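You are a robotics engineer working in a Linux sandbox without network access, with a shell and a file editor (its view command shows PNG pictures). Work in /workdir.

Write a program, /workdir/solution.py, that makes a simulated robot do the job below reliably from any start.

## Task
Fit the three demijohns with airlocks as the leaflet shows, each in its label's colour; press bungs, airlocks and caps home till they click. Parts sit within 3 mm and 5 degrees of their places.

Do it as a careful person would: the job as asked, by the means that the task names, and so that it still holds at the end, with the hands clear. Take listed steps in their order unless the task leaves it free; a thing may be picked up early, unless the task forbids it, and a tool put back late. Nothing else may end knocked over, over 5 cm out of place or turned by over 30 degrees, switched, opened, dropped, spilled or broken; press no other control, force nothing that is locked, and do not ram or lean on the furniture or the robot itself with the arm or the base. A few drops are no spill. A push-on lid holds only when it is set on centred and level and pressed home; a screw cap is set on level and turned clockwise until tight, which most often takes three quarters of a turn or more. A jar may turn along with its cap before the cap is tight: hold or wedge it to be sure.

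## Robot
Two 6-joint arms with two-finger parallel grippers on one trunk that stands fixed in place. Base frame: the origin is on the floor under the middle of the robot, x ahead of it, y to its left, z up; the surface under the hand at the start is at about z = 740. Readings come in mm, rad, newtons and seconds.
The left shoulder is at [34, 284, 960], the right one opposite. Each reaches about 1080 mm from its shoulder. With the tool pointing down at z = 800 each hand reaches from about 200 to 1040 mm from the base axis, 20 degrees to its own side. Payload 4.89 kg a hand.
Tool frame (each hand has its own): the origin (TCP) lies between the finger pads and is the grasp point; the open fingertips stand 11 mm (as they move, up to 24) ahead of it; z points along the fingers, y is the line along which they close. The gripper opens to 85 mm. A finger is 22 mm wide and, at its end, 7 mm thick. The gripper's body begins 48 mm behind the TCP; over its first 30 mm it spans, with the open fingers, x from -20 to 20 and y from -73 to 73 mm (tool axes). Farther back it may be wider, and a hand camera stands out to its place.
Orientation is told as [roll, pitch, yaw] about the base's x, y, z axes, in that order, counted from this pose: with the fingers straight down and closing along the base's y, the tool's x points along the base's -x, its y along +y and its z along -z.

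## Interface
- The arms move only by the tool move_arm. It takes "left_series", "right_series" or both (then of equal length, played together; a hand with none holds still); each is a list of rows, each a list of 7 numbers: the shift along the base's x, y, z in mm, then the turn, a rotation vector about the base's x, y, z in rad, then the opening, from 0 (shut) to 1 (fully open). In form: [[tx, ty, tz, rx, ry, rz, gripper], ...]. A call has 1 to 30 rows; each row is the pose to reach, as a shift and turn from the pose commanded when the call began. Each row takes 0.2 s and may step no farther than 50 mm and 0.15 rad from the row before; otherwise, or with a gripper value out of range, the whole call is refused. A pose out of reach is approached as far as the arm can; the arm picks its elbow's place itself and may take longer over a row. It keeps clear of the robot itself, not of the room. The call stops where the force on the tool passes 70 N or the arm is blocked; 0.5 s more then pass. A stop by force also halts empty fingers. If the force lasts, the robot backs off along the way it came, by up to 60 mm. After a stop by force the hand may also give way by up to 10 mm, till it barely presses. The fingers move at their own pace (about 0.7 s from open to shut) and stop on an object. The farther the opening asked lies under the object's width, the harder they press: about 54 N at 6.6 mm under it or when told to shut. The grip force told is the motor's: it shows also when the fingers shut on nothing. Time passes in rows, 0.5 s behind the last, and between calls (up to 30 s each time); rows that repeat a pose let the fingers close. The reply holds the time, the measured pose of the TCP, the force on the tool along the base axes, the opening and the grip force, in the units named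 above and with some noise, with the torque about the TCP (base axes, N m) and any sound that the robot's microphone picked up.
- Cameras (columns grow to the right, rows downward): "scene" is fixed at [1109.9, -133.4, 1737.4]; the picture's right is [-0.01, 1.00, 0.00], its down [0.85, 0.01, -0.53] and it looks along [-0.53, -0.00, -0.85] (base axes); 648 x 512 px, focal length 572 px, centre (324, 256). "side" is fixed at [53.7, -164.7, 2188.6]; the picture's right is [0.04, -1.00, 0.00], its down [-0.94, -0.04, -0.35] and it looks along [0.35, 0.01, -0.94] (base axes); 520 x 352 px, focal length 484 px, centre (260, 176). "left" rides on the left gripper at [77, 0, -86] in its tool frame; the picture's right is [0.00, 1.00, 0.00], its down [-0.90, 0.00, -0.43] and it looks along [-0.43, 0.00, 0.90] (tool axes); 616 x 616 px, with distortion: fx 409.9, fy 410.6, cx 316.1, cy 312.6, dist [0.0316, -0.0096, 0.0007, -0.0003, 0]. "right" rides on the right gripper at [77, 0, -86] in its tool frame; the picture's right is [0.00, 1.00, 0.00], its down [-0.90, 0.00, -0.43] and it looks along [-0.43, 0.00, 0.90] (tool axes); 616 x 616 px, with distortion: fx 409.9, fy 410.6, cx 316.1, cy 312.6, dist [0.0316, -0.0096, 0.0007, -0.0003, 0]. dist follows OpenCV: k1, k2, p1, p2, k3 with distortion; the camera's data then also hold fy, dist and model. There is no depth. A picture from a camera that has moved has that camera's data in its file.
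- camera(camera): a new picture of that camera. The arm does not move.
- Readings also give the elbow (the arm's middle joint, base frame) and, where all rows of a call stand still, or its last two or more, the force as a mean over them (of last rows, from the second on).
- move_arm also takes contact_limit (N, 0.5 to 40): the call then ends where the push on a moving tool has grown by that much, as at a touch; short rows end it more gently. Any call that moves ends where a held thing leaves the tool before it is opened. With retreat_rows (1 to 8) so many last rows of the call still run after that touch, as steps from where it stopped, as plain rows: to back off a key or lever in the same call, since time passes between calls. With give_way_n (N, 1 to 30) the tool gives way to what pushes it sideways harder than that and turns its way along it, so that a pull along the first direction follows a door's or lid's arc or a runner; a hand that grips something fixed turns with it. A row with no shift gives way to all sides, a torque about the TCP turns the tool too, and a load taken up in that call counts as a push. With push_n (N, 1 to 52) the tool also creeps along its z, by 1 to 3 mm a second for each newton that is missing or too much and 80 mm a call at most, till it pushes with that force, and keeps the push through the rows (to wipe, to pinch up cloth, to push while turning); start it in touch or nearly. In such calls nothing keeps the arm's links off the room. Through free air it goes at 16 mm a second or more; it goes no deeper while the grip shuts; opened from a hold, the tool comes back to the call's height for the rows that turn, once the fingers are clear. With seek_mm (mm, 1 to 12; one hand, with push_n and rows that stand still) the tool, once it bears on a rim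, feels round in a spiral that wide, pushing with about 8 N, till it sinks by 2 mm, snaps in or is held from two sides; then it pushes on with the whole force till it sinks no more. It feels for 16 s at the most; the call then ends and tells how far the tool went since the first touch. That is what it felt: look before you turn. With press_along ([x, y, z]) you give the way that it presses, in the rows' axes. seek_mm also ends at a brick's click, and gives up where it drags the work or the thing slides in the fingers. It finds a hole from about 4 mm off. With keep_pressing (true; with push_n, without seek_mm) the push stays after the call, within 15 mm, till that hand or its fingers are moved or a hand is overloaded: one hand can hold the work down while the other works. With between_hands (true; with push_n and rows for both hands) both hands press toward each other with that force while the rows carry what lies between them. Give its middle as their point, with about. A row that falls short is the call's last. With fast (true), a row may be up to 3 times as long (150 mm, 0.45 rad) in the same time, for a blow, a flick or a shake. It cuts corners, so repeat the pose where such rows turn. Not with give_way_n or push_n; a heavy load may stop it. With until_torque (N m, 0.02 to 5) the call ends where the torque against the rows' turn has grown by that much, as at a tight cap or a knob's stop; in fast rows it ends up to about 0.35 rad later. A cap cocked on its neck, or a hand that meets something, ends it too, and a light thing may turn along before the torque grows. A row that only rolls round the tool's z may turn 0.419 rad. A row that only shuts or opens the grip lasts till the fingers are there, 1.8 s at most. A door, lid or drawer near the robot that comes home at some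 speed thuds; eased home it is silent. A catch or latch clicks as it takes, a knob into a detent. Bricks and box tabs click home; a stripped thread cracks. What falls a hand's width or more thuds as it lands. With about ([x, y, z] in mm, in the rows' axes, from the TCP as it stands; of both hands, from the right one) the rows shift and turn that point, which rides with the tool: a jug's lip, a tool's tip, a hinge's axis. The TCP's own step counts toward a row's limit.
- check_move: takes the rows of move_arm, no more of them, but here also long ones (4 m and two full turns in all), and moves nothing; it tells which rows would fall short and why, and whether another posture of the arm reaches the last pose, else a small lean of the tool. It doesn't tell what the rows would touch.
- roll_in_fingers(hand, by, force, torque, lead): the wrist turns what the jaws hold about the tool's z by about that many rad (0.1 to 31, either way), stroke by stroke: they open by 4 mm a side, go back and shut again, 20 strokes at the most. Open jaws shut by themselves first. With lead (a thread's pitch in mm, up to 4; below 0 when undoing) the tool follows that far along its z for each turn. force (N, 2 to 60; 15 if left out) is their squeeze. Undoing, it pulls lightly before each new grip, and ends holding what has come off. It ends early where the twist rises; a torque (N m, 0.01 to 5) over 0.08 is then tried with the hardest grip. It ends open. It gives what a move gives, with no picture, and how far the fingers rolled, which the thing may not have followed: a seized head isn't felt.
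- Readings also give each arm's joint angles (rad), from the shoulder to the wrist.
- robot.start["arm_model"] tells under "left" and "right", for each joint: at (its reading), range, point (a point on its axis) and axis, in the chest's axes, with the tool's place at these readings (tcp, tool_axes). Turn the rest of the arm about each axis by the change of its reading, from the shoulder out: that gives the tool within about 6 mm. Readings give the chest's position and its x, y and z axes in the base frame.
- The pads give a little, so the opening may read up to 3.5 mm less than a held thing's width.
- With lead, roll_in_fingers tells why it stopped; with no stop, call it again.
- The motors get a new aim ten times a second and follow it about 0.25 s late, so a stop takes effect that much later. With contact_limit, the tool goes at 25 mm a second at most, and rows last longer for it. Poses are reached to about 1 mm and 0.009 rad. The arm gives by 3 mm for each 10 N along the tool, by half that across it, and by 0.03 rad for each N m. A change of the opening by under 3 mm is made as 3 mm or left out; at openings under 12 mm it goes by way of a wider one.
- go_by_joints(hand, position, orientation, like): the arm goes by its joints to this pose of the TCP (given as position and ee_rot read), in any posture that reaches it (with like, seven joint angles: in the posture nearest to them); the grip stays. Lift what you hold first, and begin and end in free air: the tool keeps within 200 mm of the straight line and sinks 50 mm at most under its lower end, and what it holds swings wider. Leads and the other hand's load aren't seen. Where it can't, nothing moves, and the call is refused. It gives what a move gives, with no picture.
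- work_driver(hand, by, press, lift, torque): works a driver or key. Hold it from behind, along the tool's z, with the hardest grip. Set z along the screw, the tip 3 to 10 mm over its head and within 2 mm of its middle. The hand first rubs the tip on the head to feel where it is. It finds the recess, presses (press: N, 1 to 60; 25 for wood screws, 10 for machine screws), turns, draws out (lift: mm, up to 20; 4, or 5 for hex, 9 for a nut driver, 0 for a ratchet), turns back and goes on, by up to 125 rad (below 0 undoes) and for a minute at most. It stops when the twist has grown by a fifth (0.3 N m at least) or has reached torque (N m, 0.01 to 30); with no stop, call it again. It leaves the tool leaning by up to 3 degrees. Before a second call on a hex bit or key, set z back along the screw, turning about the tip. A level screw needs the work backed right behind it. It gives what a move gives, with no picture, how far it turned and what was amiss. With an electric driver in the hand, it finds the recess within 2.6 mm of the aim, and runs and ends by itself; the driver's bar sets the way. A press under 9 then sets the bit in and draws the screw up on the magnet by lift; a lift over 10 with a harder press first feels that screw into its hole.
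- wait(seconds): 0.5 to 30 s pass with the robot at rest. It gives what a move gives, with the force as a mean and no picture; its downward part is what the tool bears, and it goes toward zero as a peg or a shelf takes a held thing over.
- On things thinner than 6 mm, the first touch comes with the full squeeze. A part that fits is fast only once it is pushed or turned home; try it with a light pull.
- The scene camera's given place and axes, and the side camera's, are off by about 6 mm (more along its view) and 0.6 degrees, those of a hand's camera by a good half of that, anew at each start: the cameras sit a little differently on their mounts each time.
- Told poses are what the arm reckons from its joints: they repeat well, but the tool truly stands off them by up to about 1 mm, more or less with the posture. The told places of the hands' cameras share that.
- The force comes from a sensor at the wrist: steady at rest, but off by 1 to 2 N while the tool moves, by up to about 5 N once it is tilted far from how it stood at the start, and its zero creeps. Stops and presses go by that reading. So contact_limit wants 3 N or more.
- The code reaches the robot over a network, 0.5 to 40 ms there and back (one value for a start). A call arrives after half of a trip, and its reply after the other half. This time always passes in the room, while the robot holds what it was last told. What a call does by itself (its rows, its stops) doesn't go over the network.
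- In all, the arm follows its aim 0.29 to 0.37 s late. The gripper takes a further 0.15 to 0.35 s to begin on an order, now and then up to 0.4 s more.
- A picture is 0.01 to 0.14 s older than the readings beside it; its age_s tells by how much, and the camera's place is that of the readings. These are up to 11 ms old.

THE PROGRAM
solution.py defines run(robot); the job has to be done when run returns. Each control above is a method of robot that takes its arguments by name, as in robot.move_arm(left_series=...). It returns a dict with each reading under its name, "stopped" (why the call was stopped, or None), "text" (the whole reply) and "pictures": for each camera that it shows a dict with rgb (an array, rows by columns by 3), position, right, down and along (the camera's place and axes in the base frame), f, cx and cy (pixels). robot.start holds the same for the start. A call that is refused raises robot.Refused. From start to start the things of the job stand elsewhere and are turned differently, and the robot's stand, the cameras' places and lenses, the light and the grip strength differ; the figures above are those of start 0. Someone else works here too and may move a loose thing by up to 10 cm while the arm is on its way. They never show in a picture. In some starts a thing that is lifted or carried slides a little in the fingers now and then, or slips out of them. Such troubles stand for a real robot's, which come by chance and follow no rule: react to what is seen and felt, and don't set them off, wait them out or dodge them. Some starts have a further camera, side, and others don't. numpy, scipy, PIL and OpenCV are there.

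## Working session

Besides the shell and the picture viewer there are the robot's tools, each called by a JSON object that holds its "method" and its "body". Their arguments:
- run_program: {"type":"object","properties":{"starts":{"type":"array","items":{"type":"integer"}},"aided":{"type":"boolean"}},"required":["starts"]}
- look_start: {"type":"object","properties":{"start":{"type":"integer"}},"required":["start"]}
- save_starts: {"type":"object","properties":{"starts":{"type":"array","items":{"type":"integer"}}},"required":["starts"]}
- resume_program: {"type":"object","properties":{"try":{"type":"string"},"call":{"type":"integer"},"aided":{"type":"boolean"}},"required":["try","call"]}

Start 0 reads:
clock: 0.0
left_position: [525.6, 195.4, 1127.4]
left_ee_rot: [0.0, -0.002, 0.0]
left_ft_force: [0.0, 0.0, 0.0]
left_torque: [0.0, 0.0, 0.0]
left_grip_width: 85.1
left_finger_force: 0.1
left_joint angles: [0.187, 0.017, 0.0, 1.595, 1.614, 1.571, 0.188]
left_elbow: [66.1, 411.8, 1385.0]
right_position: [531.7, -176.3, 1124.8]
right_ee_rot: [0.0, 0.0, 0.0]
right_ft_force: [0.0, 0.0, 0.0]
right_torque: [0.0, 0.0, 0.0]
right_grip_width: 85.1
right_finger_force: 0.0
right_joint angles: [0.222, 0.052, 0.0, 1.562, 1.614, 1.571, 0.222]
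right_elbow: [80.0, -408.0, 1384.0]
chest position: [0.0, 0.0, 960.0]
chest axes: [[1.0, 0.0, 0.0], [0.0, 1.0, 0.0], [0.0, 0.0, 1.0]]
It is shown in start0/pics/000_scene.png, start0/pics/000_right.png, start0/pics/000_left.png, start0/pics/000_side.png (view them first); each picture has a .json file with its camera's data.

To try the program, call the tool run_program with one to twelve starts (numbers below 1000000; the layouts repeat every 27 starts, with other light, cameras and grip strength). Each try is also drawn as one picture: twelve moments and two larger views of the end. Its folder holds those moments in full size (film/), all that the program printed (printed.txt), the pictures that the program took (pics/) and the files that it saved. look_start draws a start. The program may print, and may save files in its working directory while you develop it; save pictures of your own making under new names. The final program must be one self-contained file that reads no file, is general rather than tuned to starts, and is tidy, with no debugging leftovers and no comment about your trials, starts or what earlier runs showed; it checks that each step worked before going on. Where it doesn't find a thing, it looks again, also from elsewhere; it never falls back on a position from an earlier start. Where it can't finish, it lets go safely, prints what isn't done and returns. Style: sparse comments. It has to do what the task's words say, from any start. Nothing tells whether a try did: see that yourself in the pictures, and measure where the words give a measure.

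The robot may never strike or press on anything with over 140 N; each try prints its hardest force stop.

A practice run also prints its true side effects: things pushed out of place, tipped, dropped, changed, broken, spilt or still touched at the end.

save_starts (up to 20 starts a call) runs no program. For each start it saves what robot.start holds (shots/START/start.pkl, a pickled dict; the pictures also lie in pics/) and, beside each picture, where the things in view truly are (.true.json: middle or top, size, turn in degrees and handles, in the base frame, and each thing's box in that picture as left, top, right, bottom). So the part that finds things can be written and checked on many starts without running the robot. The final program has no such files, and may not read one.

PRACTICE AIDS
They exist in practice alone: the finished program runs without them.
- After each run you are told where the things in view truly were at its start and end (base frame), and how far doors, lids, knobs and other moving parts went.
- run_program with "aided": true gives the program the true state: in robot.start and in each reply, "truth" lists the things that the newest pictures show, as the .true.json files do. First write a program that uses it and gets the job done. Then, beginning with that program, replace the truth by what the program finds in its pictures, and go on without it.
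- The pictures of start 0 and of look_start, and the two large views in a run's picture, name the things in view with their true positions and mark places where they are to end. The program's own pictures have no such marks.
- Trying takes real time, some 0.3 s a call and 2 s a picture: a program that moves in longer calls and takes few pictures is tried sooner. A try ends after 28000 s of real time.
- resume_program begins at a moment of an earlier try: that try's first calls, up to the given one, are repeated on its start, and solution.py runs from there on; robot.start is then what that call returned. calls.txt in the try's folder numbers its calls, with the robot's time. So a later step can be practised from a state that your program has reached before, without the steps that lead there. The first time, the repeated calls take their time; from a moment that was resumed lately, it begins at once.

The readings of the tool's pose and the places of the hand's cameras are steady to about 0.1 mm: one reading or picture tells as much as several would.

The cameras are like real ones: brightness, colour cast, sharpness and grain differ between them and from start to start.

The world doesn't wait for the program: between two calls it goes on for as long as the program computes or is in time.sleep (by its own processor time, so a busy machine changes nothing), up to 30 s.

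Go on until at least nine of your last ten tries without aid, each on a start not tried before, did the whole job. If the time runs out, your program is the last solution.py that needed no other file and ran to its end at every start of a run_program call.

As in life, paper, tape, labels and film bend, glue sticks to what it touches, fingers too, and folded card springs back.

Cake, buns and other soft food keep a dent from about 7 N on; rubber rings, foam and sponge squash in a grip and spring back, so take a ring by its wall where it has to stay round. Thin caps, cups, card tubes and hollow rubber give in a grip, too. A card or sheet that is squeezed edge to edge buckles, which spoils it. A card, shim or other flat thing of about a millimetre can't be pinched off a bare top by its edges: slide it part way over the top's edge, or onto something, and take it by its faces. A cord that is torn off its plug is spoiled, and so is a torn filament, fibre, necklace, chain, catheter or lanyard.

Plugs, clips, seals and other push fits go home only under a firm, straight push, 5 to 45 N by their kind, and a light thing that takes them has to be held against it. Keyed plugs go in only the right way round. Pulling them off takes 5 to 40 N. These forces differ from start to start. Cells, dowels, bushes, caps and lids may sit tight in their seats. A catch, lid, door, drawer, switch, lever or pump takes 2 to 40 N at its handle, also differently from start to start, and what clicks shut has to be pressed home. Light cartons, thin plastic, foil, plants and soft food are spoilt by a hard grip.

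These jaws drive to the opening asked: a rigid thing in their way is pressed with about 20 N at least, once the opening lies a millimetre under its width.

```bash
cd /workdir; ls -laR . | head -50; cat start0/pics/*.json; nproc; free -g; python3 -c "import cv2, numpy, scipy; print(cv2.__version__, numpy.__version__, scipy.__version__)"
```

```text
.:
total 16
drwxr-xr-x  4 agent agent 4096 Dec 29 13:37 .
drwxr-xr-x 22 root  root  4096 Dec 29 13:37 ..
drwxr-xr-x  2 agent agent 4096 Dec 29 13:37 pics
drwxr-xr-x  3 agent agent 4096 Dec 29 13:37 start0

./pics:
total 8
drwxr-xr-x 2 agent agent 4096 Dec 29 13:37 .
drwxr-xr-x 4 agent agent 4096 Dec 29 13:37 ..

./start0:
total 12
drwxr-xr-x 3 agent agent 4096 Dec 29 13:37 .
drwxr-xr-x 4 agent agent 4096 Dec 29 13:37 ..
drwxr-xr-x 2 agent agent 4096 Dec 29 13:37 pics

./start0/pics:
total 1792
drwxr-xr-x 2 agent agent   4096 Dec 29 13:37 .
drwxr-xr-x 3 agent agent   4096 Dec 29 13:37 ..
-rw-r--r-- 1 agent agent    270 Jan  1  1970 000_left.json
-rw-r--r-- 1 agent agent 419852 Jan  1  1970 000_left.png
-rw-r--r-- 1 agent agent    269 Jan  1  1970 000_right.json
-rw-r--r-- 1 agent agent 567415 Jan  1  1970 000_right.png
-rw-r--r-- 1 agent agent    193 Jan  1  1970 000_scene.json
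-rw-r--r-- 1 agent agent 544856 Jan  1  1970 000_scene.png
-rw-r--r-- 1 agent agent    195 Jan  1  1970 000_side.json
-rw-r--r-- 1 agent agent 267151 Jan  1  1970 000_side.png
{"position": [447.7, 195.1, 1212.9], "right": [-0.0007, 1.0, 0.0003], "down": [0.902, 0.0005, 0.4317], "along": [0.4317, 0.0006, -0.902], "f": 409.9, "cx": 316.1, "cy": 312.6, "fy": 410.6, "dist": [0.0316, -0.0096, 0.0007, -0.0003, 0], "model": "radial", "age_s": 0.044}{"position": [455.1, -176.6, 1211.5], "right": [-0.0002, 1.0, 0.0003], "down": [0.9033, -0.0, 0.429], "along": [0.429, 0.0004, -0.9033], "f": 409.9, "cx": 316.1, "cy": 312.6, "fy": 410.6, "dist": [0.0316, -0.0096, 0.0007, -0.0003, 0], "model": "radial", "age_s": 0.046}{"position": [1109.9, -133.4, 1737.4], "right": [-0.0093, 1.0, 0.0], "down": [0.8492, 0.0079, -0.528], "along": [-0.528, -0.0049, -0.8492], "f": 572.0, "cx": 324.0, "cy": 256.0, "age_s": 0.031}{"position": [53.7, -164.7, 2188.6], "right": [0.0383, -0.9993, 0.0], "down": [-0.9352, -0.0358, -0.3523], "along": [0.352, 0.0135, -0.9359], "f": 483.6, "cx": 260.0, "cy": 176.0, "age_s": 0.039}2
               total        used        free      shared  buff/cache   available
Mem:               3           0           3           0           0           3
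Swap:              0           0           0
4.12.0 2.3.5 1.16.1
```

View /workdir/start0/pics/000_scene.png

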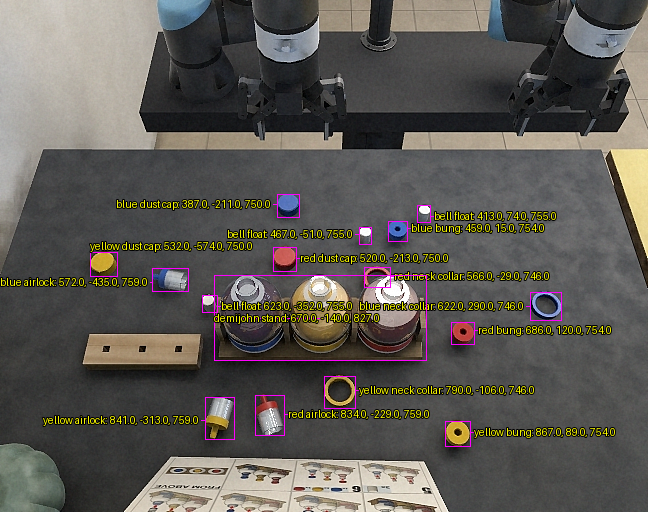

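View /workdir/start0/pics/000_right.png

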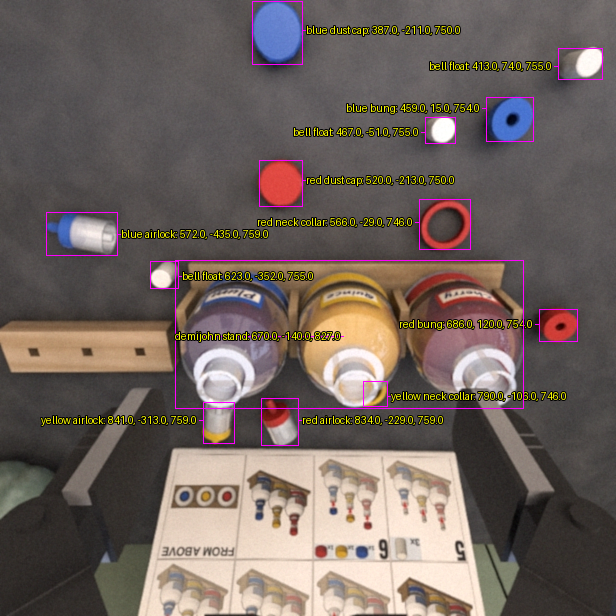

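View /workdir/start0/pics/000_left.png

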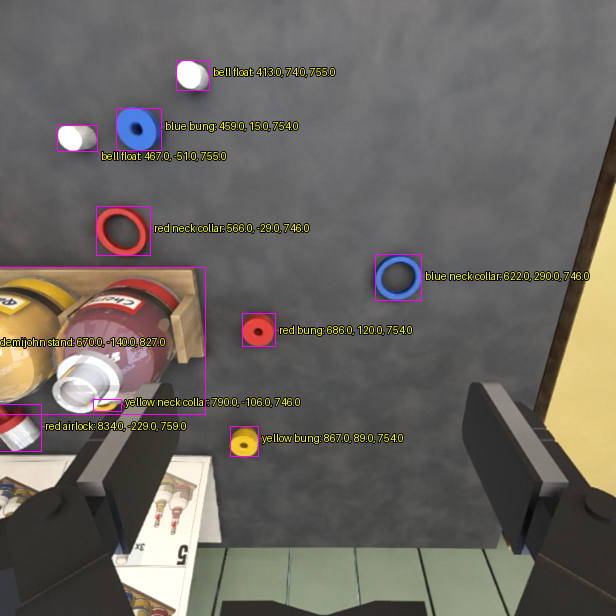

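View /workdir/start0/pics/000_side.png

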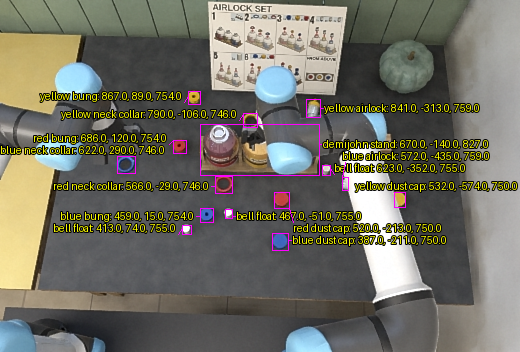

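{"method": "save_starts", "body": {"starts": [0,1,2,3,4,5,6,7,8,9,10,11,12,13,14,15,16,17,18,19]}}

```text
shots/0: start.pkl, pics/000_scene.true.json, pics/000_right.true.json, pics/000_left.true.json, pics/000_side.true.json
shots/1: start.pkl, pics/000_scene.true.json, pics/000_right.true.json, pics/000_left.true.json, pics/000_side.true.json
shots/2: start.pkl, pics/000_scene.true.json, pics/000_right.true.json, pics/000_left.true.json, pics/000_side.true.json
shots/3: start.pkl, pics/000_scene.true.json, pics/000_right.true.json, pics/000_left.true.json, pics/000_side.true.json
shots/4: start.pkl, pics/000_scene.true.json, pics/000_right.true.json, pics/000_left.true.json, pics/000_side.true.json
shots/5: start.pkl, pics/000_scene.true.json, pics/000_right.true.json, pics/000_left.true.json, pics/000_side.true.json
shots/6: start.pkl, pics/000_scene.true.json, pics/000_right.true.json, pics/000_left.true.json, pics/000_side.true.json
shots/7: start.pkl, pics/000_scene.true.json, pics/000_right.true.json, pics/000_left.true.json, pics/000_side.true.json
shots/8: start.pkl, pics/000_scene.true.json, pics/000_right.true.json, pics/000_left.true.json, pics/000_side.true.json
shots/9: start.pkl, pics/000_scene.true.json, pics/000_right.true.json, pics/000_left.true.json, pics/000_side.true.json
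shots/10: start.pkl, pics/000_scene.true.json, pics/000_right.true.json, pics/000_left.true.json, pics/000_side.true.json
shots/11: start.pkl, pics/000_scene.true.json, pics/000_right.true.json, pics/000_left.true.json, pics/000_side.true.json
shots/12: start.pkl, pics/000_scene.true.json, pics/000_right.true.json, pics/000_left.true.json, pics/000_side.true.json
shots/13: start.pkl, pics/000_scene.true.json, pics/000_right.true.json, pics/000_left.true.json, pics/000_side.true.json
shots/14: start.pkl, pics/000_scene.true.json, pics/000_right.true.json, pics/000_left.true.json, pics/000_side.true.json
shots/15: start.pkl, pics/000_scene.true.json, pics/000_right.true.json, pics/000_left.true.json, pics/000_side.true.json
shots/16: start.pkl, pics/000_scene.true.json, pics/000_right.true.json, pics/000_left.true.json, pics/000_side.true.json
shots/17: start.pkl, pics/000_scene.true.json, pics/000_right.true.json, pics/000_left.true.json, pics/000_side.true.json
shots/18: start.pkl, pics/000_scene.true.json, pics/000_right.true.json, pics/000_left.true.json, pics/000_side.true.json
shots/19: start.pkl, pics/000_scene.true.json, pics/000_right.true.json, pics/000_left.true.json, pics/000_side.true.json
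```

```bash
cd /workdir; ls shots/0 shots/0/pics; cat shots/0/pics/000_scene.true.json; echo; python3 -c "
import pickle
d=pickle.load(open('shots/0/start.pkl','rb'))
for k,v in d.items():
    if k=='pictures':
        for c,p in v.items(): print(c,{a:(b if a!='rgb' else b.shape) for a,b in p.items()})
    else: print(k,v)
"
```

```text
shots/0:
pics
start.pkl

shots/0/pics:
000_left.json
000_left.png
000_left.true.json
000_right.json
000_right.png
000_right.true.json
000_scene.json
000_scene.png
000_scene.true.json
000_side.json
000_side.png
000_side.true.json
{"time_s": 0.0, "things": [{"name": "red neck collar", "centre": [566.0, -29.0, 746.0], "size": [54.0, 54.0, 12.0], "yaw": -90.0, "tilt": 0, "foot_top_z": [740.0, 752.0], "box": [364, 267, 390, 287]}, {"name": "bell float", "centre": [467.0, -51.0, 755.0], "size": [22.0, 22.0, 31.0], "yaw": 118.0, "tilt": 0, "foot_top_z": [740.0, 771.0], "box": [359, 227, 371, 244]}, {"name": "yellow neck collar", "centre": [790.0, -106.0, 746.0], "size": [54.0, 54.0, 12.0], "yaw": -110.0, "tilt": 0, "foot_top_z": [740.0, 752.0], "box": [324, 376, 355, 408]}, {"name": "bell float", "centre": [413.0, 74.0, 755.0], "size": [22.0, 22.0, 31.0], "yaw": -44.0, "tilt": 0, "foot_top_z": [740.0, 771.0], "box": [417, 205, 430, 222]}, {"name": "blue neck collar", "centre": [622.0, 290.0, 746.0], "size": [54.0, 54.0, 12.0], "yaw": 112.0, "tilt": 0, "foot_top_z": [740.0, 752.0], "box": [530, 292, 561, 320]}, {"name": "bell float", "centre": [623.0, -352.0, 755.0], "size": [22.0, 22.0, 31.0], "yaw": 97.0, "tilt": 0, "foot_top_z": [740.0, 771.0], "box": [202, 295, 217, 312]}, {"name": "red bung", "centre": [686.0, 120.0, 754.0], "size": [38.0, 38.0, 28.0], "yaw": 135.0, "tilt": 0, "foot_top_z": [740.0, 768.0], "box": [451, 322, 474, 344]}, {"name":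 "red airlock", "centre": [834.0, -229.0, 759.0], "size": [38.0, 38.0, 68.0], "yaw": -160.0, "tilt": 90, "foot_top_z": [740.0, 778.0], "box": [255, 395, 284, 435]}, {"name": "red dust cap", "centre": [520.0, -213.0, 750.0], "size": [46.0, 46.0, 21.0], "yaw": 154.0, "tilt": 0, "foot_top_z": [740.0, 761.0], "box": [273, 247, 296, 271]}, {"name": "yellow bung", "centre": [867.0, 89.0, 754.0], "size": [38.0, 38.0, 28.0], "yaw": 144.0, "tilt": 0, "foot_top_z": [740.0, 768.0], "box": [445, 421, 470, 446]}, {"name": "yellow airlock", "centre": [841.0, -313.0, 759.0], "size": [38.0, 38.0, 68.0], "yaw": -11.0, "tilt": 90, "foot_top_z": [740.0, 778.0], "box": [205, 397, 234, 439]}, {"name": "yellow dust cap", "centre": [532.0, -574.0, 750.0], "size": [46.0, 46.0, 21.0], "yaw": 56.0, "tilt": 0, "foot_top_z": [740.0, 761.0], "box": [90, 252, 117, 276]}, {"name": "blue bung", "centre": [459.0, 15.0, 754.0], "size": [38.0, 38.0, 28.0], "yaw": -114.0, "tilt": 0, "foot_top_z": [740.0, 768.0], "box": [388, 221, 407, 241]}, {"name": "blue airlock", "centre": [572.0, -435.0, 759.0], "size": [38.0, 38.0, 68.0], "yaw": -101.0, "tilt": 90, "foot_top_z": [740.0, 778.0], "box": [152, 268, 188, 291]}, {"name": "blue dust cap", "centre": [387.0, -211.0, 750.0], "size": [46.0, 46.0, 21.0], "yaw": -5.0, "tilt": 0, "foot_top_z": [740.0, 761.0], "box": [277, 194, 299, 217]}, {"name": "demijohn stand", "centre": [670.0, -140.0, 827.0], "size": [370.0, 120.0, 174.0], "yaw": -90.0, "tilt": 0, "foot_top_z": [740.0, 914.0], "box": [214, 275, 426, 360]}]}
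stopped None
text clock: 0.0
left_position: [525.6, 195.4, 1127.4]
left_ee_rot: [0.0, -0.002, 0.0]
left_ft_force: [0.0, 0.0, 0.0]
left_torque: [0.0, 0.0, 0.0]
left_grip_width: 85.1
left_finger_force: 0.1
left_joint angles: [0.187, 0.017, 0.0, 1.595, 1.614, 1.571, 0.188]
left_elbow: [66.1, 411.8, 1385.0]
right_position: [531.7, -176.3, 1124.8]
right_ee_rot: [0.0, 0.0, 0.0]
right_ft_force: [0.0, 0.0, 0.0]
right_torque: [0.0, 0.0, 0.0]
right_grip_width: 85.1
right_finger_force: 0.0
right_joint angles: [0.222, 0.052, 0.0, 1.562, 1.614, 1.571, 0.222]
right_elbow: [80.0, -408.0, 1384.0]
chest position: [0.0, 0.0, 960.0]
chest axes: [[1.0, 0.0, 0.0], [0.0, 1.0, 0.0], [0.0, 0.0, 1.0]]
clock 0.0
left_position [525.6, 195.4, 1127.4]
left_ee_rot [0.0, -0.002, 0.0]
left_ft_force [0.0, 0.0, 0.0]
left_torque [0.0, 0.0, 0.0]
left_grip_width 85.1
left_finger_force 0.1
left_joint angles [0.187, 0.017, 0.0, 1.595, 1.614, 1.571, 0.188]
left_elbow [66.1, 411.8, 1385.0]
right_position [531.7, -176.3, 1124.8]
right_ee_rot [0.0, 0.0, 0.0]
right_ft_force [0.0, 0.0, 0.0]
right_torque [0.0, 0.0, 0.0]
right_grip_width 85.1
right_finger_force 0.0
right_joint angles [0.222, 0.052, 0.0, 1.562, 1.614, 1.571, 0.222]
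right_elbow [80.0, -408.0, 1384.0]
chest position [0.0, 0.0, 960.0]
chest axes [[1.0, 0.0, 0.0], [0.0, 1.0, 0.0], [0.0, 0.0, 1.0]]
scene {'position': array([1109.9, -133.4, 1737.4]), 'right': array([-0.0093,  1.    ,  0.    ]), 'down': array([ 0.8492,  0.0079, -0.528 ]), 'along': array([-0.528 , -0.0049, -0.8492]), 'f': 572.0, 'cx': 324.0, 'cy': 256.0, 'age_s': 0.031, 'rgb': (512, 648, 3)}
right {'position': array([ 455.1, -176.6, 1211.5]), 'right': array([-2.e-04,  1.e+00,  3.e-04]), 'down': array([ 0.9033, -0.    ,  0.429 ]), 'along': array([ 4.290e-01,  4.000e-04, -9.033e-01]), 'f': 409.9, 'cx': 316.1, 'cy': 312.6, 'fy': 410.6, 'dist': array([ 0.0316, -0.0096,  0.0007, -0.0003,  0.    ]), 'model': 'radial', 'age_s': 0.046, 'rgb': (616, 616, 3)}
left {'position': array([ 447.7,  195.1, 1212.9]), 'right': array([-7.e-04,  1.e+00,  3.e-04]), 'down': array([9.020e-01, 5.000e-04, 4.317e-01]), 'along': array([ 4.317e-01,  6.000e-04, -9.020e-01]), 'f': 409.9, 'cx': 316.1, 'cy': 312.6, 'fy': 410.6, 'dist': array([ 0.0316, -0.0096,  0.0007, -0.0003,  0.    ]), 'model': 'radial', 'age_s': 0.044, 'rgb': (616, 616, 3)}
side {'position': array([  53.7, -164.7, 2188.6]), 'right': array([ 0.0383, -0.9993,  0.    ]), 'down': array([-0.9352, -0.0358, -0.3523]), 'along': array([ 0.352 ,  0.0135, -0.9359]), 'f': 483.6, 'cx': 260.0, 'cy': 176.0, 'age_s': 0.039, 'rgb': (352, 520, 3)}
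arm_model {'left': {'at': [0.18762, 0.01676, 0.0, 1.59453, 1.61373, 1.57115, 0.18815], 'range': [[-2.96706, 2.96706], [-1.65806, 1.95477], [0.0, 0.0], [0.03491, 2.86234], [-1.15192, 4.76475], [-2.96706, 2.96706], [-3.05433, 3.05433]], 'point': [[60.0, 420.0, 0.0], [34.3, 284.4, 0.0], [34.3, 284.4, 0.0], [65.7, 411.8, 424.9], [450.5, 338.8, 409.0], [426.8, 214.0, 409.0], [525.3, 195.3, 309.3]], 'axis': [[0.0, 0.0, -1.0], [0.1865, 0.9825, 0.0], [0.0, 0.0, 0.0], [0.1865, 0.9825, 0.0], [-0.1865, -0.9825, 0.0], [0.9825, -0.1865, 0.0024], [-0.0024, 0.0001, 1.0]], 'slides': [False, False, False, False, False, False, False], 'tcp': [525.6, 195.3, 167.2], 'tool_axes': [[-1.0, -0.0006, -0.0024], [-0.0006, 1.0, -0.0001], [0.0024, -0.0001, -1.0]]}, 'right': {'at': [0.22148, 0.05288, 0.0, 1.56242, 1.61478, 1.5708, 0.22148], 'range': [[-2.96706, 2.96706], [-1.65806, 1.95477], [0.0, 0.0], [0.03491, 2.86234], [-1.15192, 4.76475], [-2.96706, 2.96706], [-3.05433, 3.05433]], 'point': [[60.0, -420.0, 0.0], [29.7, -285.4, 0.0], [29.7, -285.4, 0.0], [80.4, -408.2, 424.4], [462.5, -322.2, 406.9], [434.5, -198.3, 406.9], [532.0, -176.3, 306.9]], 'axis': [[0.0, 0.0, 1.0], [-0.2197, 0.9756, 0.0], [0.0, 0.0, 0.0], [-0.2197, 0.9756, 0.0], [0.2197, -0.9756, 0.0], [-0.9756, -0.2197, 0.0006], [-0.0006, -0.0001, -1.0]], 'slides': [False, False, False, False, False, False, False], 'tcp': [531.9, -176.3, 164.8], 'tool_axes': [[-1.0, -0.0001, 0.0006], [-0.0001, 1.0, -0.0001], [-0.0006, -0.0001, -1.0]]}}
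```

{"method": "save_starts", "body": {"starts": [20,21,22,23,24,25,26]}}

```text
shots/20: start.pkl, pics/000_scene.true.json, pics/000_right.true.json, pics/000_left.true.json, pics/000_side.true.json
shots/21: start.pkl, pics/000_scene.true.json, pics/000_right.true.json, pics/000_left.true.json, pics/000_side.true.json
shots/22: start.pkl, pics/000_scene.true.json, pics/000_right.true.json, pics/000_left.true.json, pics/000_side.true.json
shots/23: start.pkl, pics/000_scene.true.json, pics/000_right.true.json, pics/000_left.true.json, pics/000_side.true.json
shots/24: start.pkl, pics/000_scene.true.json, pics/000_right.true.json, pics/000_left.true.json, pics/000_side.true.json
shots/25: start.pkl, pics/000_scene.true.json, pics/000_right.true.json, pics/000_left.true.json, pics/000_side.true.json
shots/26: start.pkl, pics/000_scene.true.json, pics/000_right.true.json, pics/000_left.true.json, pics/000_side.true.json
```

```bash
cd /workdir; mkdir -p tmp; cat > tmp/mont.py <<'E'
import pickle, numpy as np, cv2, json
ims=[]
for s in range(27):
    d=pickle.load(open(f'shots/{s}/start.pkl','rb'))
    im=d['pictures']['scene']['rgb'][...,::-1].copy()
    print(s, im.shape, list(d['pictures']), d['pictures']['left']['rgb'].shape, d['pictures']['left']['f'], d['left_position'], d['right_position'], d['chest position'], d['pictures']['scene']['position'], d['pictures']['scene']['f'])
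    im=cv2.resize(im,(648,512))
    cv2.putText(im,str(s),(10,30),0,1,(0,0,255),2)
    ims.append(im)
for k in range(3):
    g=ims[9*k:9*k+9]
    cv2.imwrite(f'tmp/m{k}.jpg',np.vstack([np.hstack(g[3*i:3*i+3]) for i in range(3)]))
E
python3 tmp/mont.py; for s in $(seq 0 26); do python3 -c "
import json,glob
t={}
for f in glob.glob('shots/$s/pics/*.true.json'):
    for x in json.load(open(f))['things']: t[(x['name'],tuple(x['centre']))]=x
st=[x for x in t.values() if 'stand' in x['name']][0]
print($s,len(t),st['centre'],st['size'],st['yaw'], sorted(set((x['name'].split()[-1],tuple(x['size']),x['tilt']) for x in t.values() if 'stand' not in x['name'])))
"; done
```

```text
0 (512, 648, 3) ['scene', 'right', 'left', 'side'] (616, 616, 3) 409.9 [525.6, 195.4, 1127.4] [531.7, -176.3, 1124.8] [0.0, 0.0, 960.0] [1109.9 -133.4 1737.4] 572.0
1 (512, 648, 3) ['scene', 'right', 'left', 'side'] (616, 616, 3) 409.9 [505.9, 241.4, 1145.3] [541.3, -145.9, 1144.3] [-0.1, 0.0, 959.8] [ 278.7  862.  1598.5] 703.4
2 (512, 648, 3) ['scene', 'right', 'left', 'side'] (616, 616, 3) 409.9 [557.5, 233.1, 1122.3] [532.6, -176.1, 1151.8] [0.0, 0.1, 960.0] [ 982.4  390.9 1667.1] 577.9
3 (512, 648, 3) ['scene', 'right', 'left', 'side'] (616, 616, 3) 409.9 [499.9, 252.9, 1137.4] [512.9, -225.3, 1180.1] [-0.2, -0.2, 960.0] [1218.5 -402.7 1816.6] 566.0
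4 (512, 648, 3) ['scene', 'right', 'left', 'side'] (616, 616, 3) 409.9 [517.6, 215.3, 1162.6] [531.0, -179.0, 1176.2] [0.2, 0.0, 959.8] [1222.4   28.3 1676.9] 583.7
5 (512, 648, 3) ['scene', 'right', 'left', 'side'] (616, 616, 3) 409.9 [544.0, 280.4, 1169.6] [566.1, -248.9, 1078.3] [-0.0, -0.1, 959.9] [ 988.2  443.1 1674.1] 566.4
6 (512, 648, 3) ['scene', 'right', 'left', 'side'] (616, 616, 3) 409.9 [491.6, 269.1, 1128.2] [544.6, -133.6, 1079.8] [-0.1, 0.1, 959.9] [1137.2 -460.1 1647.2] 542.2
7 (512, 648, 3) ['scene', 'right', 'left', 'side'] (616, 616, 3) 409.9 [606.0, 233.1, 1125.6] [514.8, -222.1, 1181.0] [0.1, -0.0, 959.9] [ 142.1  312.6 1663.6] 617.4
8 (512, 648, 3) ['scene', 'right', 'left', 'side'] (616, 616, 3) 409.9 [520.8, 207.2, 1181.1] [583.8, -338.0, 1139.8] [0.0, 0.0, 960.0] [1367.1 -331.  1589.6] 486.5
9 (512, 648, 3) ['scene', 'right', 'left', 'side'] (616, 616, 3) 409.9 [520.6, 206.7, 1103.2] [614.3, -282.4, 1077.2] [0.2, -0.0, 960.3] [1002.8  227.9 1756.5] 543.0
10 (512, 648, 3) ['scene', 'right', 'left', 'side'] (616, 616, 3) 409.9 [580.4, 250.4, 1129.4] [570.2, -291.9, 1151.1] [0.0, -0.1, 960.0] [  91.4  270.5 1674.1] 566.6
11 (512, 648, 3) ['scene', 'right', 'left', 'side'] (616, 616, 3) 409.9 [469.0, 73.2, 1162.6] [606.2, -448.1, 1172.0] [-0.1, 0.0, 960.1] [ 923.4 -666.8 1728.4] 480.7
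12 (512, 648, 3) ['scene', 'right', 'left', 'side'] (616, 616, 3) 409.9 [555.8, 230.2, 1139.8] [577.0, -348.0, 1102.0] [-0.2, -0.1, 960.1] [1314.8 -498.1 1571.3] 509.5
13 (512, 648, 3) ['scene', 'right', 'left', 'side'] (616, 616, 3) 409.9 [587.4, 200.2, 1153.4] [527.9, -187.4, 1116.2] [-0.1, -0.1, 960.0] [ 195.5  658.6 1453.6] 539.7
14 (512, 648, 3) ['scene', 'right', 'left', 'side'] (616, 616, 3) 409.9 [588.7, 391.4, 1124.4] [542.3, -140.4, 1081.7] [0.1, -0.1, 960.1] [ 974.8  582.9 1558.1] 620.6
15 (512, 648, 3) ['scene', 'right', 'left', 'side'] (616, 616, 3) 409.9 [626.3, 250.1, 1074.9] [525.3, -196.4, 1147.5] [0.2, -0.0, 960.1] [1041.8  473.1 1637.5] 540.9
16 (512, 648, 3) ['scene', 'right', 'left', 'side'] (616, 616, 3) 409.9 [557.9, 461.3, 1119.6] [543.5, -137.0, 1090.9] [-0.0, 0.1, 960.0] [ 193.   396.6 1714. ] 508.1
17 (512, 648, 3) ['scene', 'right', 'left', 'side'] (616, 616, 3) 409.9 [551.0, 289.7, 1172.3] [541.6, -144.0, 1105.6] [-0.1, -0.0, 960.0] [1041.2  474.5 1655.6] 608.0
18 (512, 648, 3) ['scene', 'right', 'left', 'side'] (616, 616, 3) 409.9 [542.8, 139.9, 1095.4] [603.7, -334.3, 1146.1] [-0.1, 0.0, 959.9] [ 933.2  342.2 1579.1] 603.3
19 (512, 648, 3) ['scene', 'right', 'left', 'side'] (616, 616, 3) 409.9 [514.3, 223.2, 1107.8] [531.6, -178.4, 1095.1] [0.1, -0.0, 959.7] [ 691.9  618.2 1420.1] 531.7
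20 (512, 648, 3) ['scene', 'right', 'left', 'side'] (616, 616, 3) 409.9 [523.3, 201.0, 1161.4] [533.0, -173.3, 1151.0] [-0.0, 0.0, 959.9] [ 875.2  297.8 1725.4] 596.2
21 (512, 648, 3) ['scene', 'right', 'left', 'side'] (616, 616, 3) 409.9 [508.1, 236.7, 1160.0] [501.5, -250.4, 1134.5] [0.0, -0.1, 960.1] [ 304.5 -758.  1581.1] 566.9
22 (512, 648, 3) ['scene', 'right', 'left', 'side'] (616, 616, 3) 409.9 [586.8, 314.9, 1146.3] [512.2, -227.2, 1126.7] [-0.2, -0.1, 959.9] [1133.   528.1 1930.4] 703.4
23 (512, 648, 3) ['scene', 'right', 'left', 'side'] (616, 616, 3) 409.9 [511.6, 228.9, 1111.2] [614.1, -293.1, 1097.9] [-0.1, 0.2, 959.9] [ 277.9  159.2 1764.1] 620.7
24 (512, 648, 3) ['scene', 'right', 'left', 'side'] (616, 616, 3) 409.9 [506.4, 240.4, 1100.9] [527.3, -189.2, 1159.5] [0.2, -0.0, 959.9] [ 578.7  748.1 1462.2] 525.5
25 (512, 648, 3) ['scene', 'right', 'left', 'side'] (616, 616, 3) 409.9 [518.4, 213.7, 1104.7] [539.8, -284.6, 1135.2] [0.0, 0.1, 960.1] [1157.  -332.9 1805. ] 575.2
26 (512, 648, 3) ['scene', 'right', 'left', 'side'] (616, 616, 3) 409.9 [472.8, 42.3, 1122.4] [576.4, -371.5, 1128.6] [-0.1, 0.1, 960.0] [ 717.9  394.2 1689.2] 574.6
0 16 [670.0, -140.0, 827.0] [370.0, 120.0, 174.0] -90.0 [('airlock', (38.0, 38.0, 68.0), 90), ('bung', (38.0, 38.0, 28.0), 0), ('cap', (46.0, 46.0, 21.0), 0), ('collar', (54.0, 54.0, 12.0), 0), ('float', (22.0, 22.0, 31.0), 0)]
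1 16 [770.0, -140.0, 827.0] [370.0, 120.0, 174.0] -90.0 [('airlock', (38.0, 38.0, 68.0), 90), ('bung', (38.0, 38.0, 28.0), 0), ('cap', (46.0, 46.0, 21.0), 0), ('collar', (54.0, 54.0, 12.0), 0), ('float', (22.0, 22.0, 31.0), 0)]
2 16 [670.0, -140.0, 827.0] [370.0, 120.0, 174.0] -90.0 [('airlock', (38.0, 38.0, 68.0), 90), ('bung', (38.0, 38.0, 28.0), 0), ('cap', (46.0, 46.0, 21.0), 0), ('collar', (54.0, 54.0, 12.0), 0), ('float', (22.0, 22.0, 31.0), 0)]
4 16 [720.0, -90.0, 827.0] [370.0, 120.0, 174.0] -90.0 [('airlock', (38.0, 38.0, 68.0), 90), ('bung', (38.0, 38.0, 28.0), 0), ('cap', (46.0, 46.0, 21.0), 0), ('collar', (54.0, 54.0, 12.0), 0), ('float', (22.0, 22.0, 31.0), 0)]
5 16 [770.0, -190.0, 827.0] [370.0, 120.0, 174.0] -90.0 [('airlock', (38.0, 38.0, 68.0), 90), ('bung', (38.0, 38.0, 28.0), 0), ('cap', (46.0, 46.0, 21.0), 0), ('collar', (54.0, 54.0, 12.0), 0), ('float', (22.0, 22.0, 31.0), 0)]
6 16 [670.0, -40.0, 827.0] [370.0, 120.0, 174.0] -90.0 [('airlock', (38.0, 38.0, 68.0), 90), ('bung', (38.0, 38.0, 28.0), 0), ('cap', (46.0, 46.0, 21.0), 0), ('collar', (54.0, 54.0, 12.0), 0), ('float', (22.0, 22.0, 31.0), 0)]
7 16 [670.0, -240.0, 827.0] [370.0, 120.0, 174.0] -90.0 [('airlock', (38.0, 38.0, 68.0), 90), ('bung', (38.0, 38.0, 28.0), 0), ('cap', (46.0, 46.0, 21.0), 0), ('collar', (54.0, 54.0, 12.0), 0), ('float', (22.0, 22.0, 31.0), 0)]
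9 16 [670.0, -140.0, 827.0] [370.0, 120.0, 174.0] -90.0 [('airlock', (38.0, 38.0, 68.0), 90), ('bung', (38.0, 38.0, 28.0), 0), ('cap', (46.0, 46.0, 21.0), 0), ('collar', (54.0, 54.0, 12.0), 0), ('float', (22.0, 22.0, 31.0), 0)]
10 16 [670.0, -240.0, 827.0] [370.0, 120.0, 174.0] -90.0 [('airlock', (38.0, 38.0, 68.0), 90), ('bung', (38.0, 38.0, 28.0), 0), ('cap', (46.0, 46.0, 21.0), 0), ('collar', (54.0, 54.0, 12.0), 0), ('float', (22.0, 22.0, 31.0), 0)]
11 16 [720.0, -240.0, 827.0] [370.0, 120.0, 174.0] -90.0 [('airlock', (38.0, 38.0, 68.0), 90), ('bung', (38.0, 38.0, 28.0), 0), ('cap', (46.0, 46.0, 21.0), 0), ('collar', (54.0, 54.0, 12.0), 0), ('float', (22.0, 22.0, 31.0), 0)]
12 16 [770.0, -140.0, 827.0] [370.0, 120.0, 174.0] -90.0 [('airlock', (38.0, 38.0, 68.0), 90), ('bung', (38.0, 38.0, 28.0), 0), ('cap', (46.0, 46.0, 21.0), 0), ('collar', (54.0, 54.0, 12.0), 0), ('float', (22.0, 22.0, 31.0), 0)]
13 16 [720.0, -90.0, 827.0] [370.0, 120.0, 174.0] -90.0 [('airlock', (38.0, 38.0, 68.0), 90), ('bung', (38.0, 38.0, 28.0), 0), ('cap', (46.0, 46.0, 21.0), 0), ('collar', (54.0, 54.0, 12.0), 0), ('float', (22.0, 22.0, 31.0), 0)]
14 16 [720.0, -90.0, 827.0] [370.0, 120.0, 174.0] -90.0 [('airlock', (38.0, 38.0, 68.0), 90), ('bung', (38.0, 38.0, 28.0), 0), ('cap', (46.0, 46.0, 21.0), 0), ('collar', (54.0, 54.0, 12.0), 0), ('float', (22.0, 22.0, 31.0), 0)]
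15 16 [720.0, -90.0, 827.0] [370.0, 120.0, 174.0] -90.0 [('airlock', (38.0, 38.0, 68.0), 90), ('bung', (38.0, 38.0, 28.0), 0), ('cap', (46.0, 46.0, 21.0), 0), ('collar', (54.0, 54.0, 12.0), 0), ('float', (22.0, 22.0, 31.0), 0)]
16 16 [720.0, 10.0, 827.0] [370.0, 120.0, 174.0] -90.0 [('airlock', (38.0, 38.0, 68.0), 90), ('bung', (38.0, 38.0, 28.0), 0), ('cap', (46.0, 46.0, 21.0), 0), ('collar', (54.0, 54.0, 12.0), 0), ('float', (22.0, 22.0, 31.0), 0)]
17 16 [720.0, -190.0, 827.0] [370.0, 120.0, 174.0] -90.0 [('airlock', (38.0, 38.0, 68.0), 90), ('bung', (38.0, 38.0, 28.0), 0), ('cap', (46.0, 46.0, 21.0), 0), ('collar', (54.0, 54.0, 12.0), 0), ('float', (22.0, 22.0, 31.0), 0)]
18 16 [670.0, -240.0, 827.0] [370.0, 120.0, 174.0] -90.0 [('airlock', (38.0, 38.0, 68.0), 90), ('bung', (38.0, 38.0, 28.0), 0), ('cap', (46.0, 46.0, 21.0), 0), ('collar', (54.0, 54.0, 12.0), 0), ('float', (22.0, 22.0, 31.0), 0)]
19 16 [820.0, -190.0, 827.0] [370.0, 120.0, 174.0] -90.0 [('airlock', (38.0, 38.0, 68.0), 90), ('bung', (38.0, 38.0, 28.0), 0), ('cap', (46.0, 46.0, 21.0), 0), ('collar', (54.0, 54.0, 12.0), 0), ('float', (22.0, 22.0, 31.0), 0)]
20 16 [770.0, -140.0, 827.0] [370.0, 120.0, 174.0] -90.0 [('airlock', (38.0, 38.0, 68.0), 90), ('bung', (38.0, 38.0, 28.0), 0), ('cap', (46.0, 46.0, 21.0), 0), ('collar', (54.0, 54.0, 12.0), 0), ('float', (22.0, 22.0, 31.0), 0)]
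21 16 [670.0, -240.0, 827.0] [370.0, 120.0, 174.0] -90.0 [('airlock', (38.0, 38.0, 68.0), 90), ('bung', (38.0, 38.0, 28.0), 0), ('cap', (46.0, 46.0, 21.0), 0), ('collar', (54.0, 54.0, 12.0), 0), ('float', (22.0, 22.0, 31.0), 0)]
22 16 [670.0, -140.0, 827.0] [370.0, 120.0, 174.0] -90.0 [('airlock', (38.0, 38.0, 68.0), 90), ('bung', (38.0, 38.0, 28.0), 0), ('cap', (46.0, 46.0, 21.0), 0), ('collar', (54.0, 54.0, 12.0), 0), ('float', (22.0, 22.0, 31.0), 0)]
23 16 [820.0, -190.0, 827.0] [370.0, 120.0, 174.0] -90.0 [('airlock', (38.0, 38.0, 68.0), 90), ('bung', (38.0, 38.0, 28.0), 0), ('cap', (46.0, 46.0, 21.0), 0), ('collar', (54.0, 54.0, 12.0), 0), ('float', (22.0, 22.0, 31.0), 0)]
25 16 [720.0, -190.0, 827.0] [370.0, 120.0, 174.0] -90.0 [('airlock', (38.0, 38.0, 68.0), 90), ('bung', (38.0, 38.0, 28.0), 0), ('cap', (46.0, 46.0, 21.0), 0), ('collar', (54.0, 54.0, 12.0), 0), ('float', (22.0, 22.0, 31.0), 0)]
26 16 [770.0, -240.0, 827.0] [370.0, 120.0, 174.0] -90.0 [('airlock', (38.0, 38.0, 68.0), 90), ('bung', (38.0, 38.0, 28.0), 0), ('cap', (46.0, 46.0, 21.0), 0), ('collar', (54.0, 54.0, 12.0), 0), ('float', (22.0, 22.0, 31.0), 0)]Traceback (most recent call last):
  File "<string>", line 6, in <module>
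    st=[x for x in t.values() if 'stand' in x['name']][0]
       ~~~~~~~~~~~~~~~~~~~~~~~~~~~~~~~~~~~~~~~~~~~~~~~^^^
IndexError: list index out of range
Traceback (most recent call last):
  File "<string>", line 6, in <module>
    st=[x for x in t.values() if 'stand' in x['name']][0]
       ~~~~~~~~~~~~~~~~~~~~~~~~~~~~~~~~~~~~~~~~~~~~~~~^^^
IndexError: list index out of range
Traceback (most recent call last):
  File "<string>", line 6, in <module>
    st=[x for x in t.values() if 'stand' in x['name']][0]
       ~~~~~~~~~~~~~~~~~~~~~~~~~~~~~~~~~~~~~~~~~~~~~~~^^^
IndexError: list index out of range
```

View /workdir/tmp/m0.jpg

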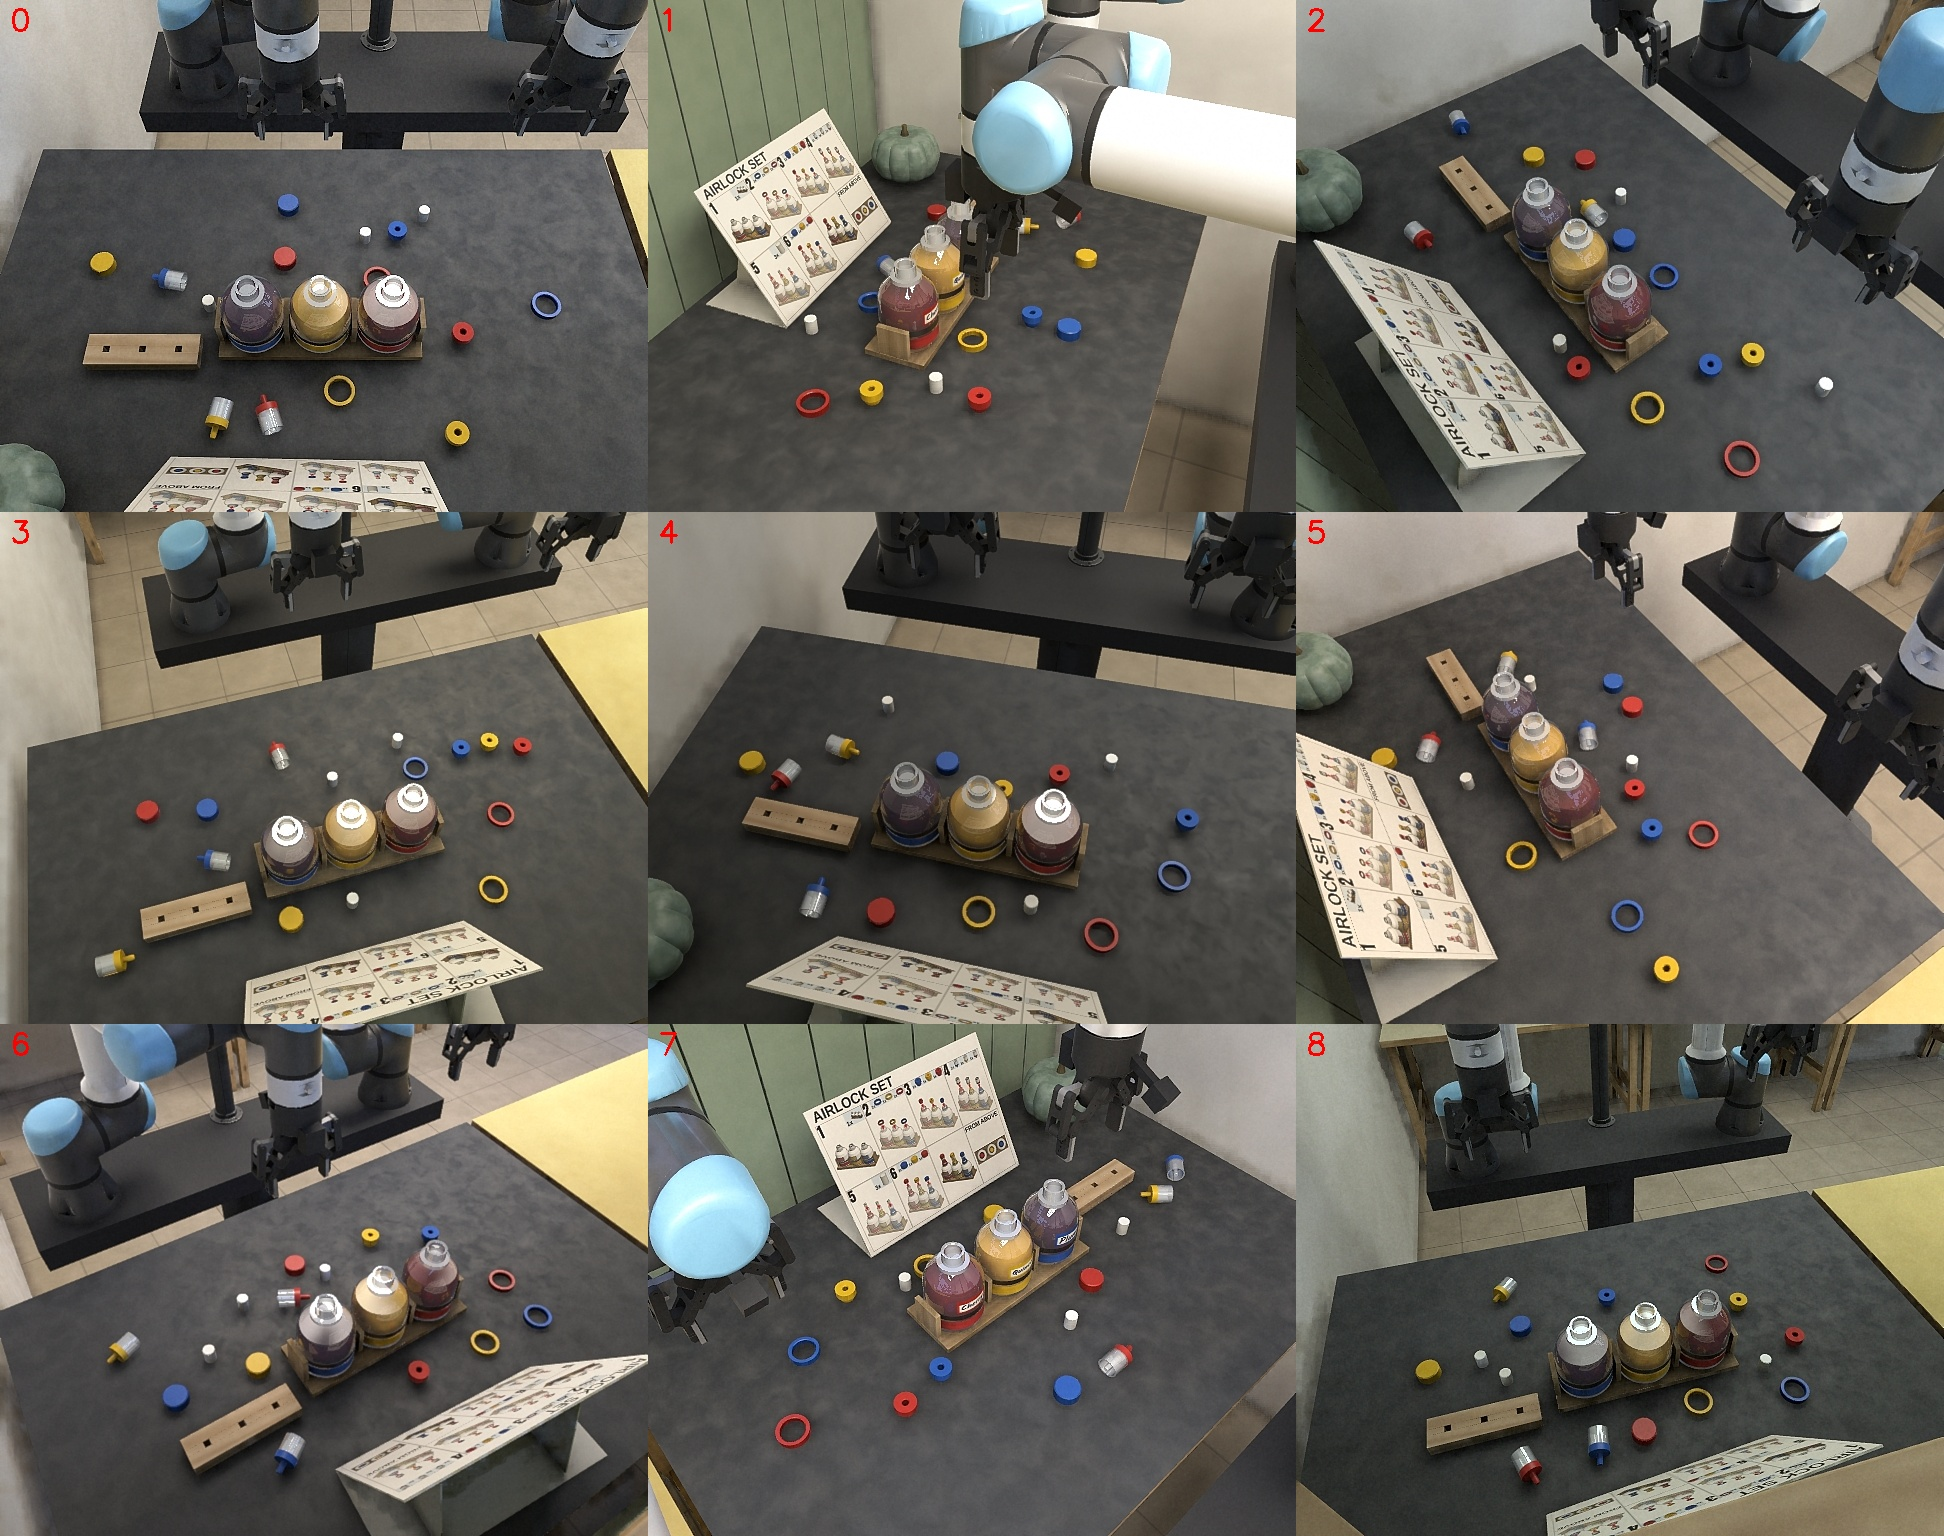

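```bash
cd /workdir; for s in 3 8 24; do python3 -c "
import json,glob
t={}
for f in glob.glob('shots/$s/pics/*.true.json'):
    for x in json.load(open(f))['things']: t[(x['name'],tuple(x['centre']))]=x
for x in t.values(): print($s,x['name'],x['centre'],x['size'],x['yaw'],x['tilt'])
"; done
```

```text
3 red neck collar [787.0, 89.0, 746.0] [54.0, 54.0, 12.0] -26.0 0
3 bell float [610.0, -229.0, 755.0] [22.0, 22.0, 31.0] -95.0 0
3 yellow neck collar [935.0, 4.0, 746.0] [54.0, 54.0, 12.0] -136.0 0
3 bell float [553.0, -58.0, 755.0] [22.0, 22.0, 31.0] -160.0 0
3 blue neck collar [630.0, -42.0, 746.0] [54.0, 54.0, 12.0] -1.0 0
3 bell float [882.0, -268.0, 755.0] [22.0, 22.0, 31.0] 156.0 0
3 red bung [649.0, 202.0, 754.0] [38.0, 38.0, 28.0] -59.0 0
3 red airlock [514.0, -327.0, 759.0] [38.0, 38.0, 68.0] -172.0 90
3 red dust cap [575.0, -627.0, 750.0] [46.0, 46.0, 21.0] -77.0 0
3 yellow bung [617.0, 137.0, 754.0] [38.0, 38.0, 28.0] 9.0 0
3 yellow airlock [873.0, -717.0, 759.0] [38.0, 38.0, 68.0] 90.0 90
3 yellow dust cap [883.0, -390.0, 750.0] [46.0, 46.0, 21.0] -72.0 0
3 blue bung [617.0, 68.0, 754.0] [38.0, 38.0, 28.0] 138.0 0
3 blue airlock [726.0, -511.0, 759.0] [38.0, 38.0, 68.0] -115.0 90
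3 blue dust cap [605.0, -504.0, 750.0] [46.0, 46.0, 21.0] 36.0 0
8 red neck collar [589.0, 121.0, 746.0] [54.0, 54.0, 12.0] -179.0 0
8 bell float [890.0, 94.0, 755.0] [22.0, 22.0, 31.0] -102.0 0
8 yellow neck collar [932.0, -64.0, 746.0] [54.0, 54.0, 12.0] -59.0 0
8 bell float [781.0, -412.0, 755.0] [22.0, 22.0, 31.0] -57.0 0
8 blue neck collar [958.0, 126.0, 746.0] [54.0, 54.0, 12.0] -94.0 0
8 bell float [725.0, -456.0, 755.0] [22.0, 22.0, 31.0] -167.0 0
8 red bung [849.0, 183.0, 754.0] [38.0, 38.0, 28.0] -10.0 0
8 red airlock [976.0, -395.0, 759.0] [38.0, 38.0, 68.0] 19.0 90
8 red dust cap [963.0, -183.0, 750.0] [46.0, 46.0, 21.0] 96.0 0
8 yellow bung [726.0, 112.0, 754.0] [38.0, 38.0, 28.0] -75.0 0
8 yellow airlock [550.0, -393.0, 759.0] [38.0, 38.0, 68.0] -42.0 90
8 yellow dust cap [723.0, -562.0, 750.0] [46.0, 46.0, 21.0] 5.0 0
8 blue bung [633.0, -168.0, 754.0] [38.0, 38.0, 28.0] -40.0 0
8 blue airlock [972.0, -270.0, 759.0] [38.0, 38.0, 68.0] -10.0 90
8 blue dust cap [657.0, -368.0, 750.0] [46.0, 46.0, 21.0] -176.0 0
24 red neck collar [788.0, 268.0, 746.0] [54.0, 54.0, 12.0] 151.0 0
24 bell float [845.0, 135.0, 755.0] [22.0, 22.0, 31.0] -134.0 0
24 yellow neck collar [948.0, -45.0, 746.0] [54.0, 54.0, 12.0] -44.0 0
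24 bell float [690.0, 44.0, 755.0] [22.0, 22.0, 31.0] -7.0 0
24 blue neck collar [685.0, 305.0, 746.0] [54.0, 54.0, 12.0] -50.0 0
24 bell float [690.0, -214.0, 755.0] [22.0, 22.0, 31.0] -146.0 0
24 red bung [950.0, 303.0, 754.0] [38.0, 38.0, 28.0] 174.0 0
24 red airlock [609.0, -434.0, 759.0] [38.0, 38.0, 68.0] -154.0 90
24 red dust cap [595.0, -168.0, 750.0] [46.0, 46.0, 21.0] -2.0 0
24 yellow bung [905.0, 174.0, 754.0] [38.0, 38.0, 28.0] 106.0 0
24 yellow airlock [966.0, -241.0, 759.0] [38.0, 38.0, 68.0] 102.0 90
24 yellow dust cap [789.0, -447.0, 750.0] [46.0, 46.0, 21.0] 153.0 0
24 blue bung [693.0, -59.0, 754.0] [38.0, 38.0, 28.0] -56.0 0
24 blue airlock [964.0, -550.0, 759.0] [38.0, 38.0, 68.0] -73.0 90
24 blue dust cap [660.0, 124.0, 750.0] [46.0, 46.0, 21.0] 12.0 0
```

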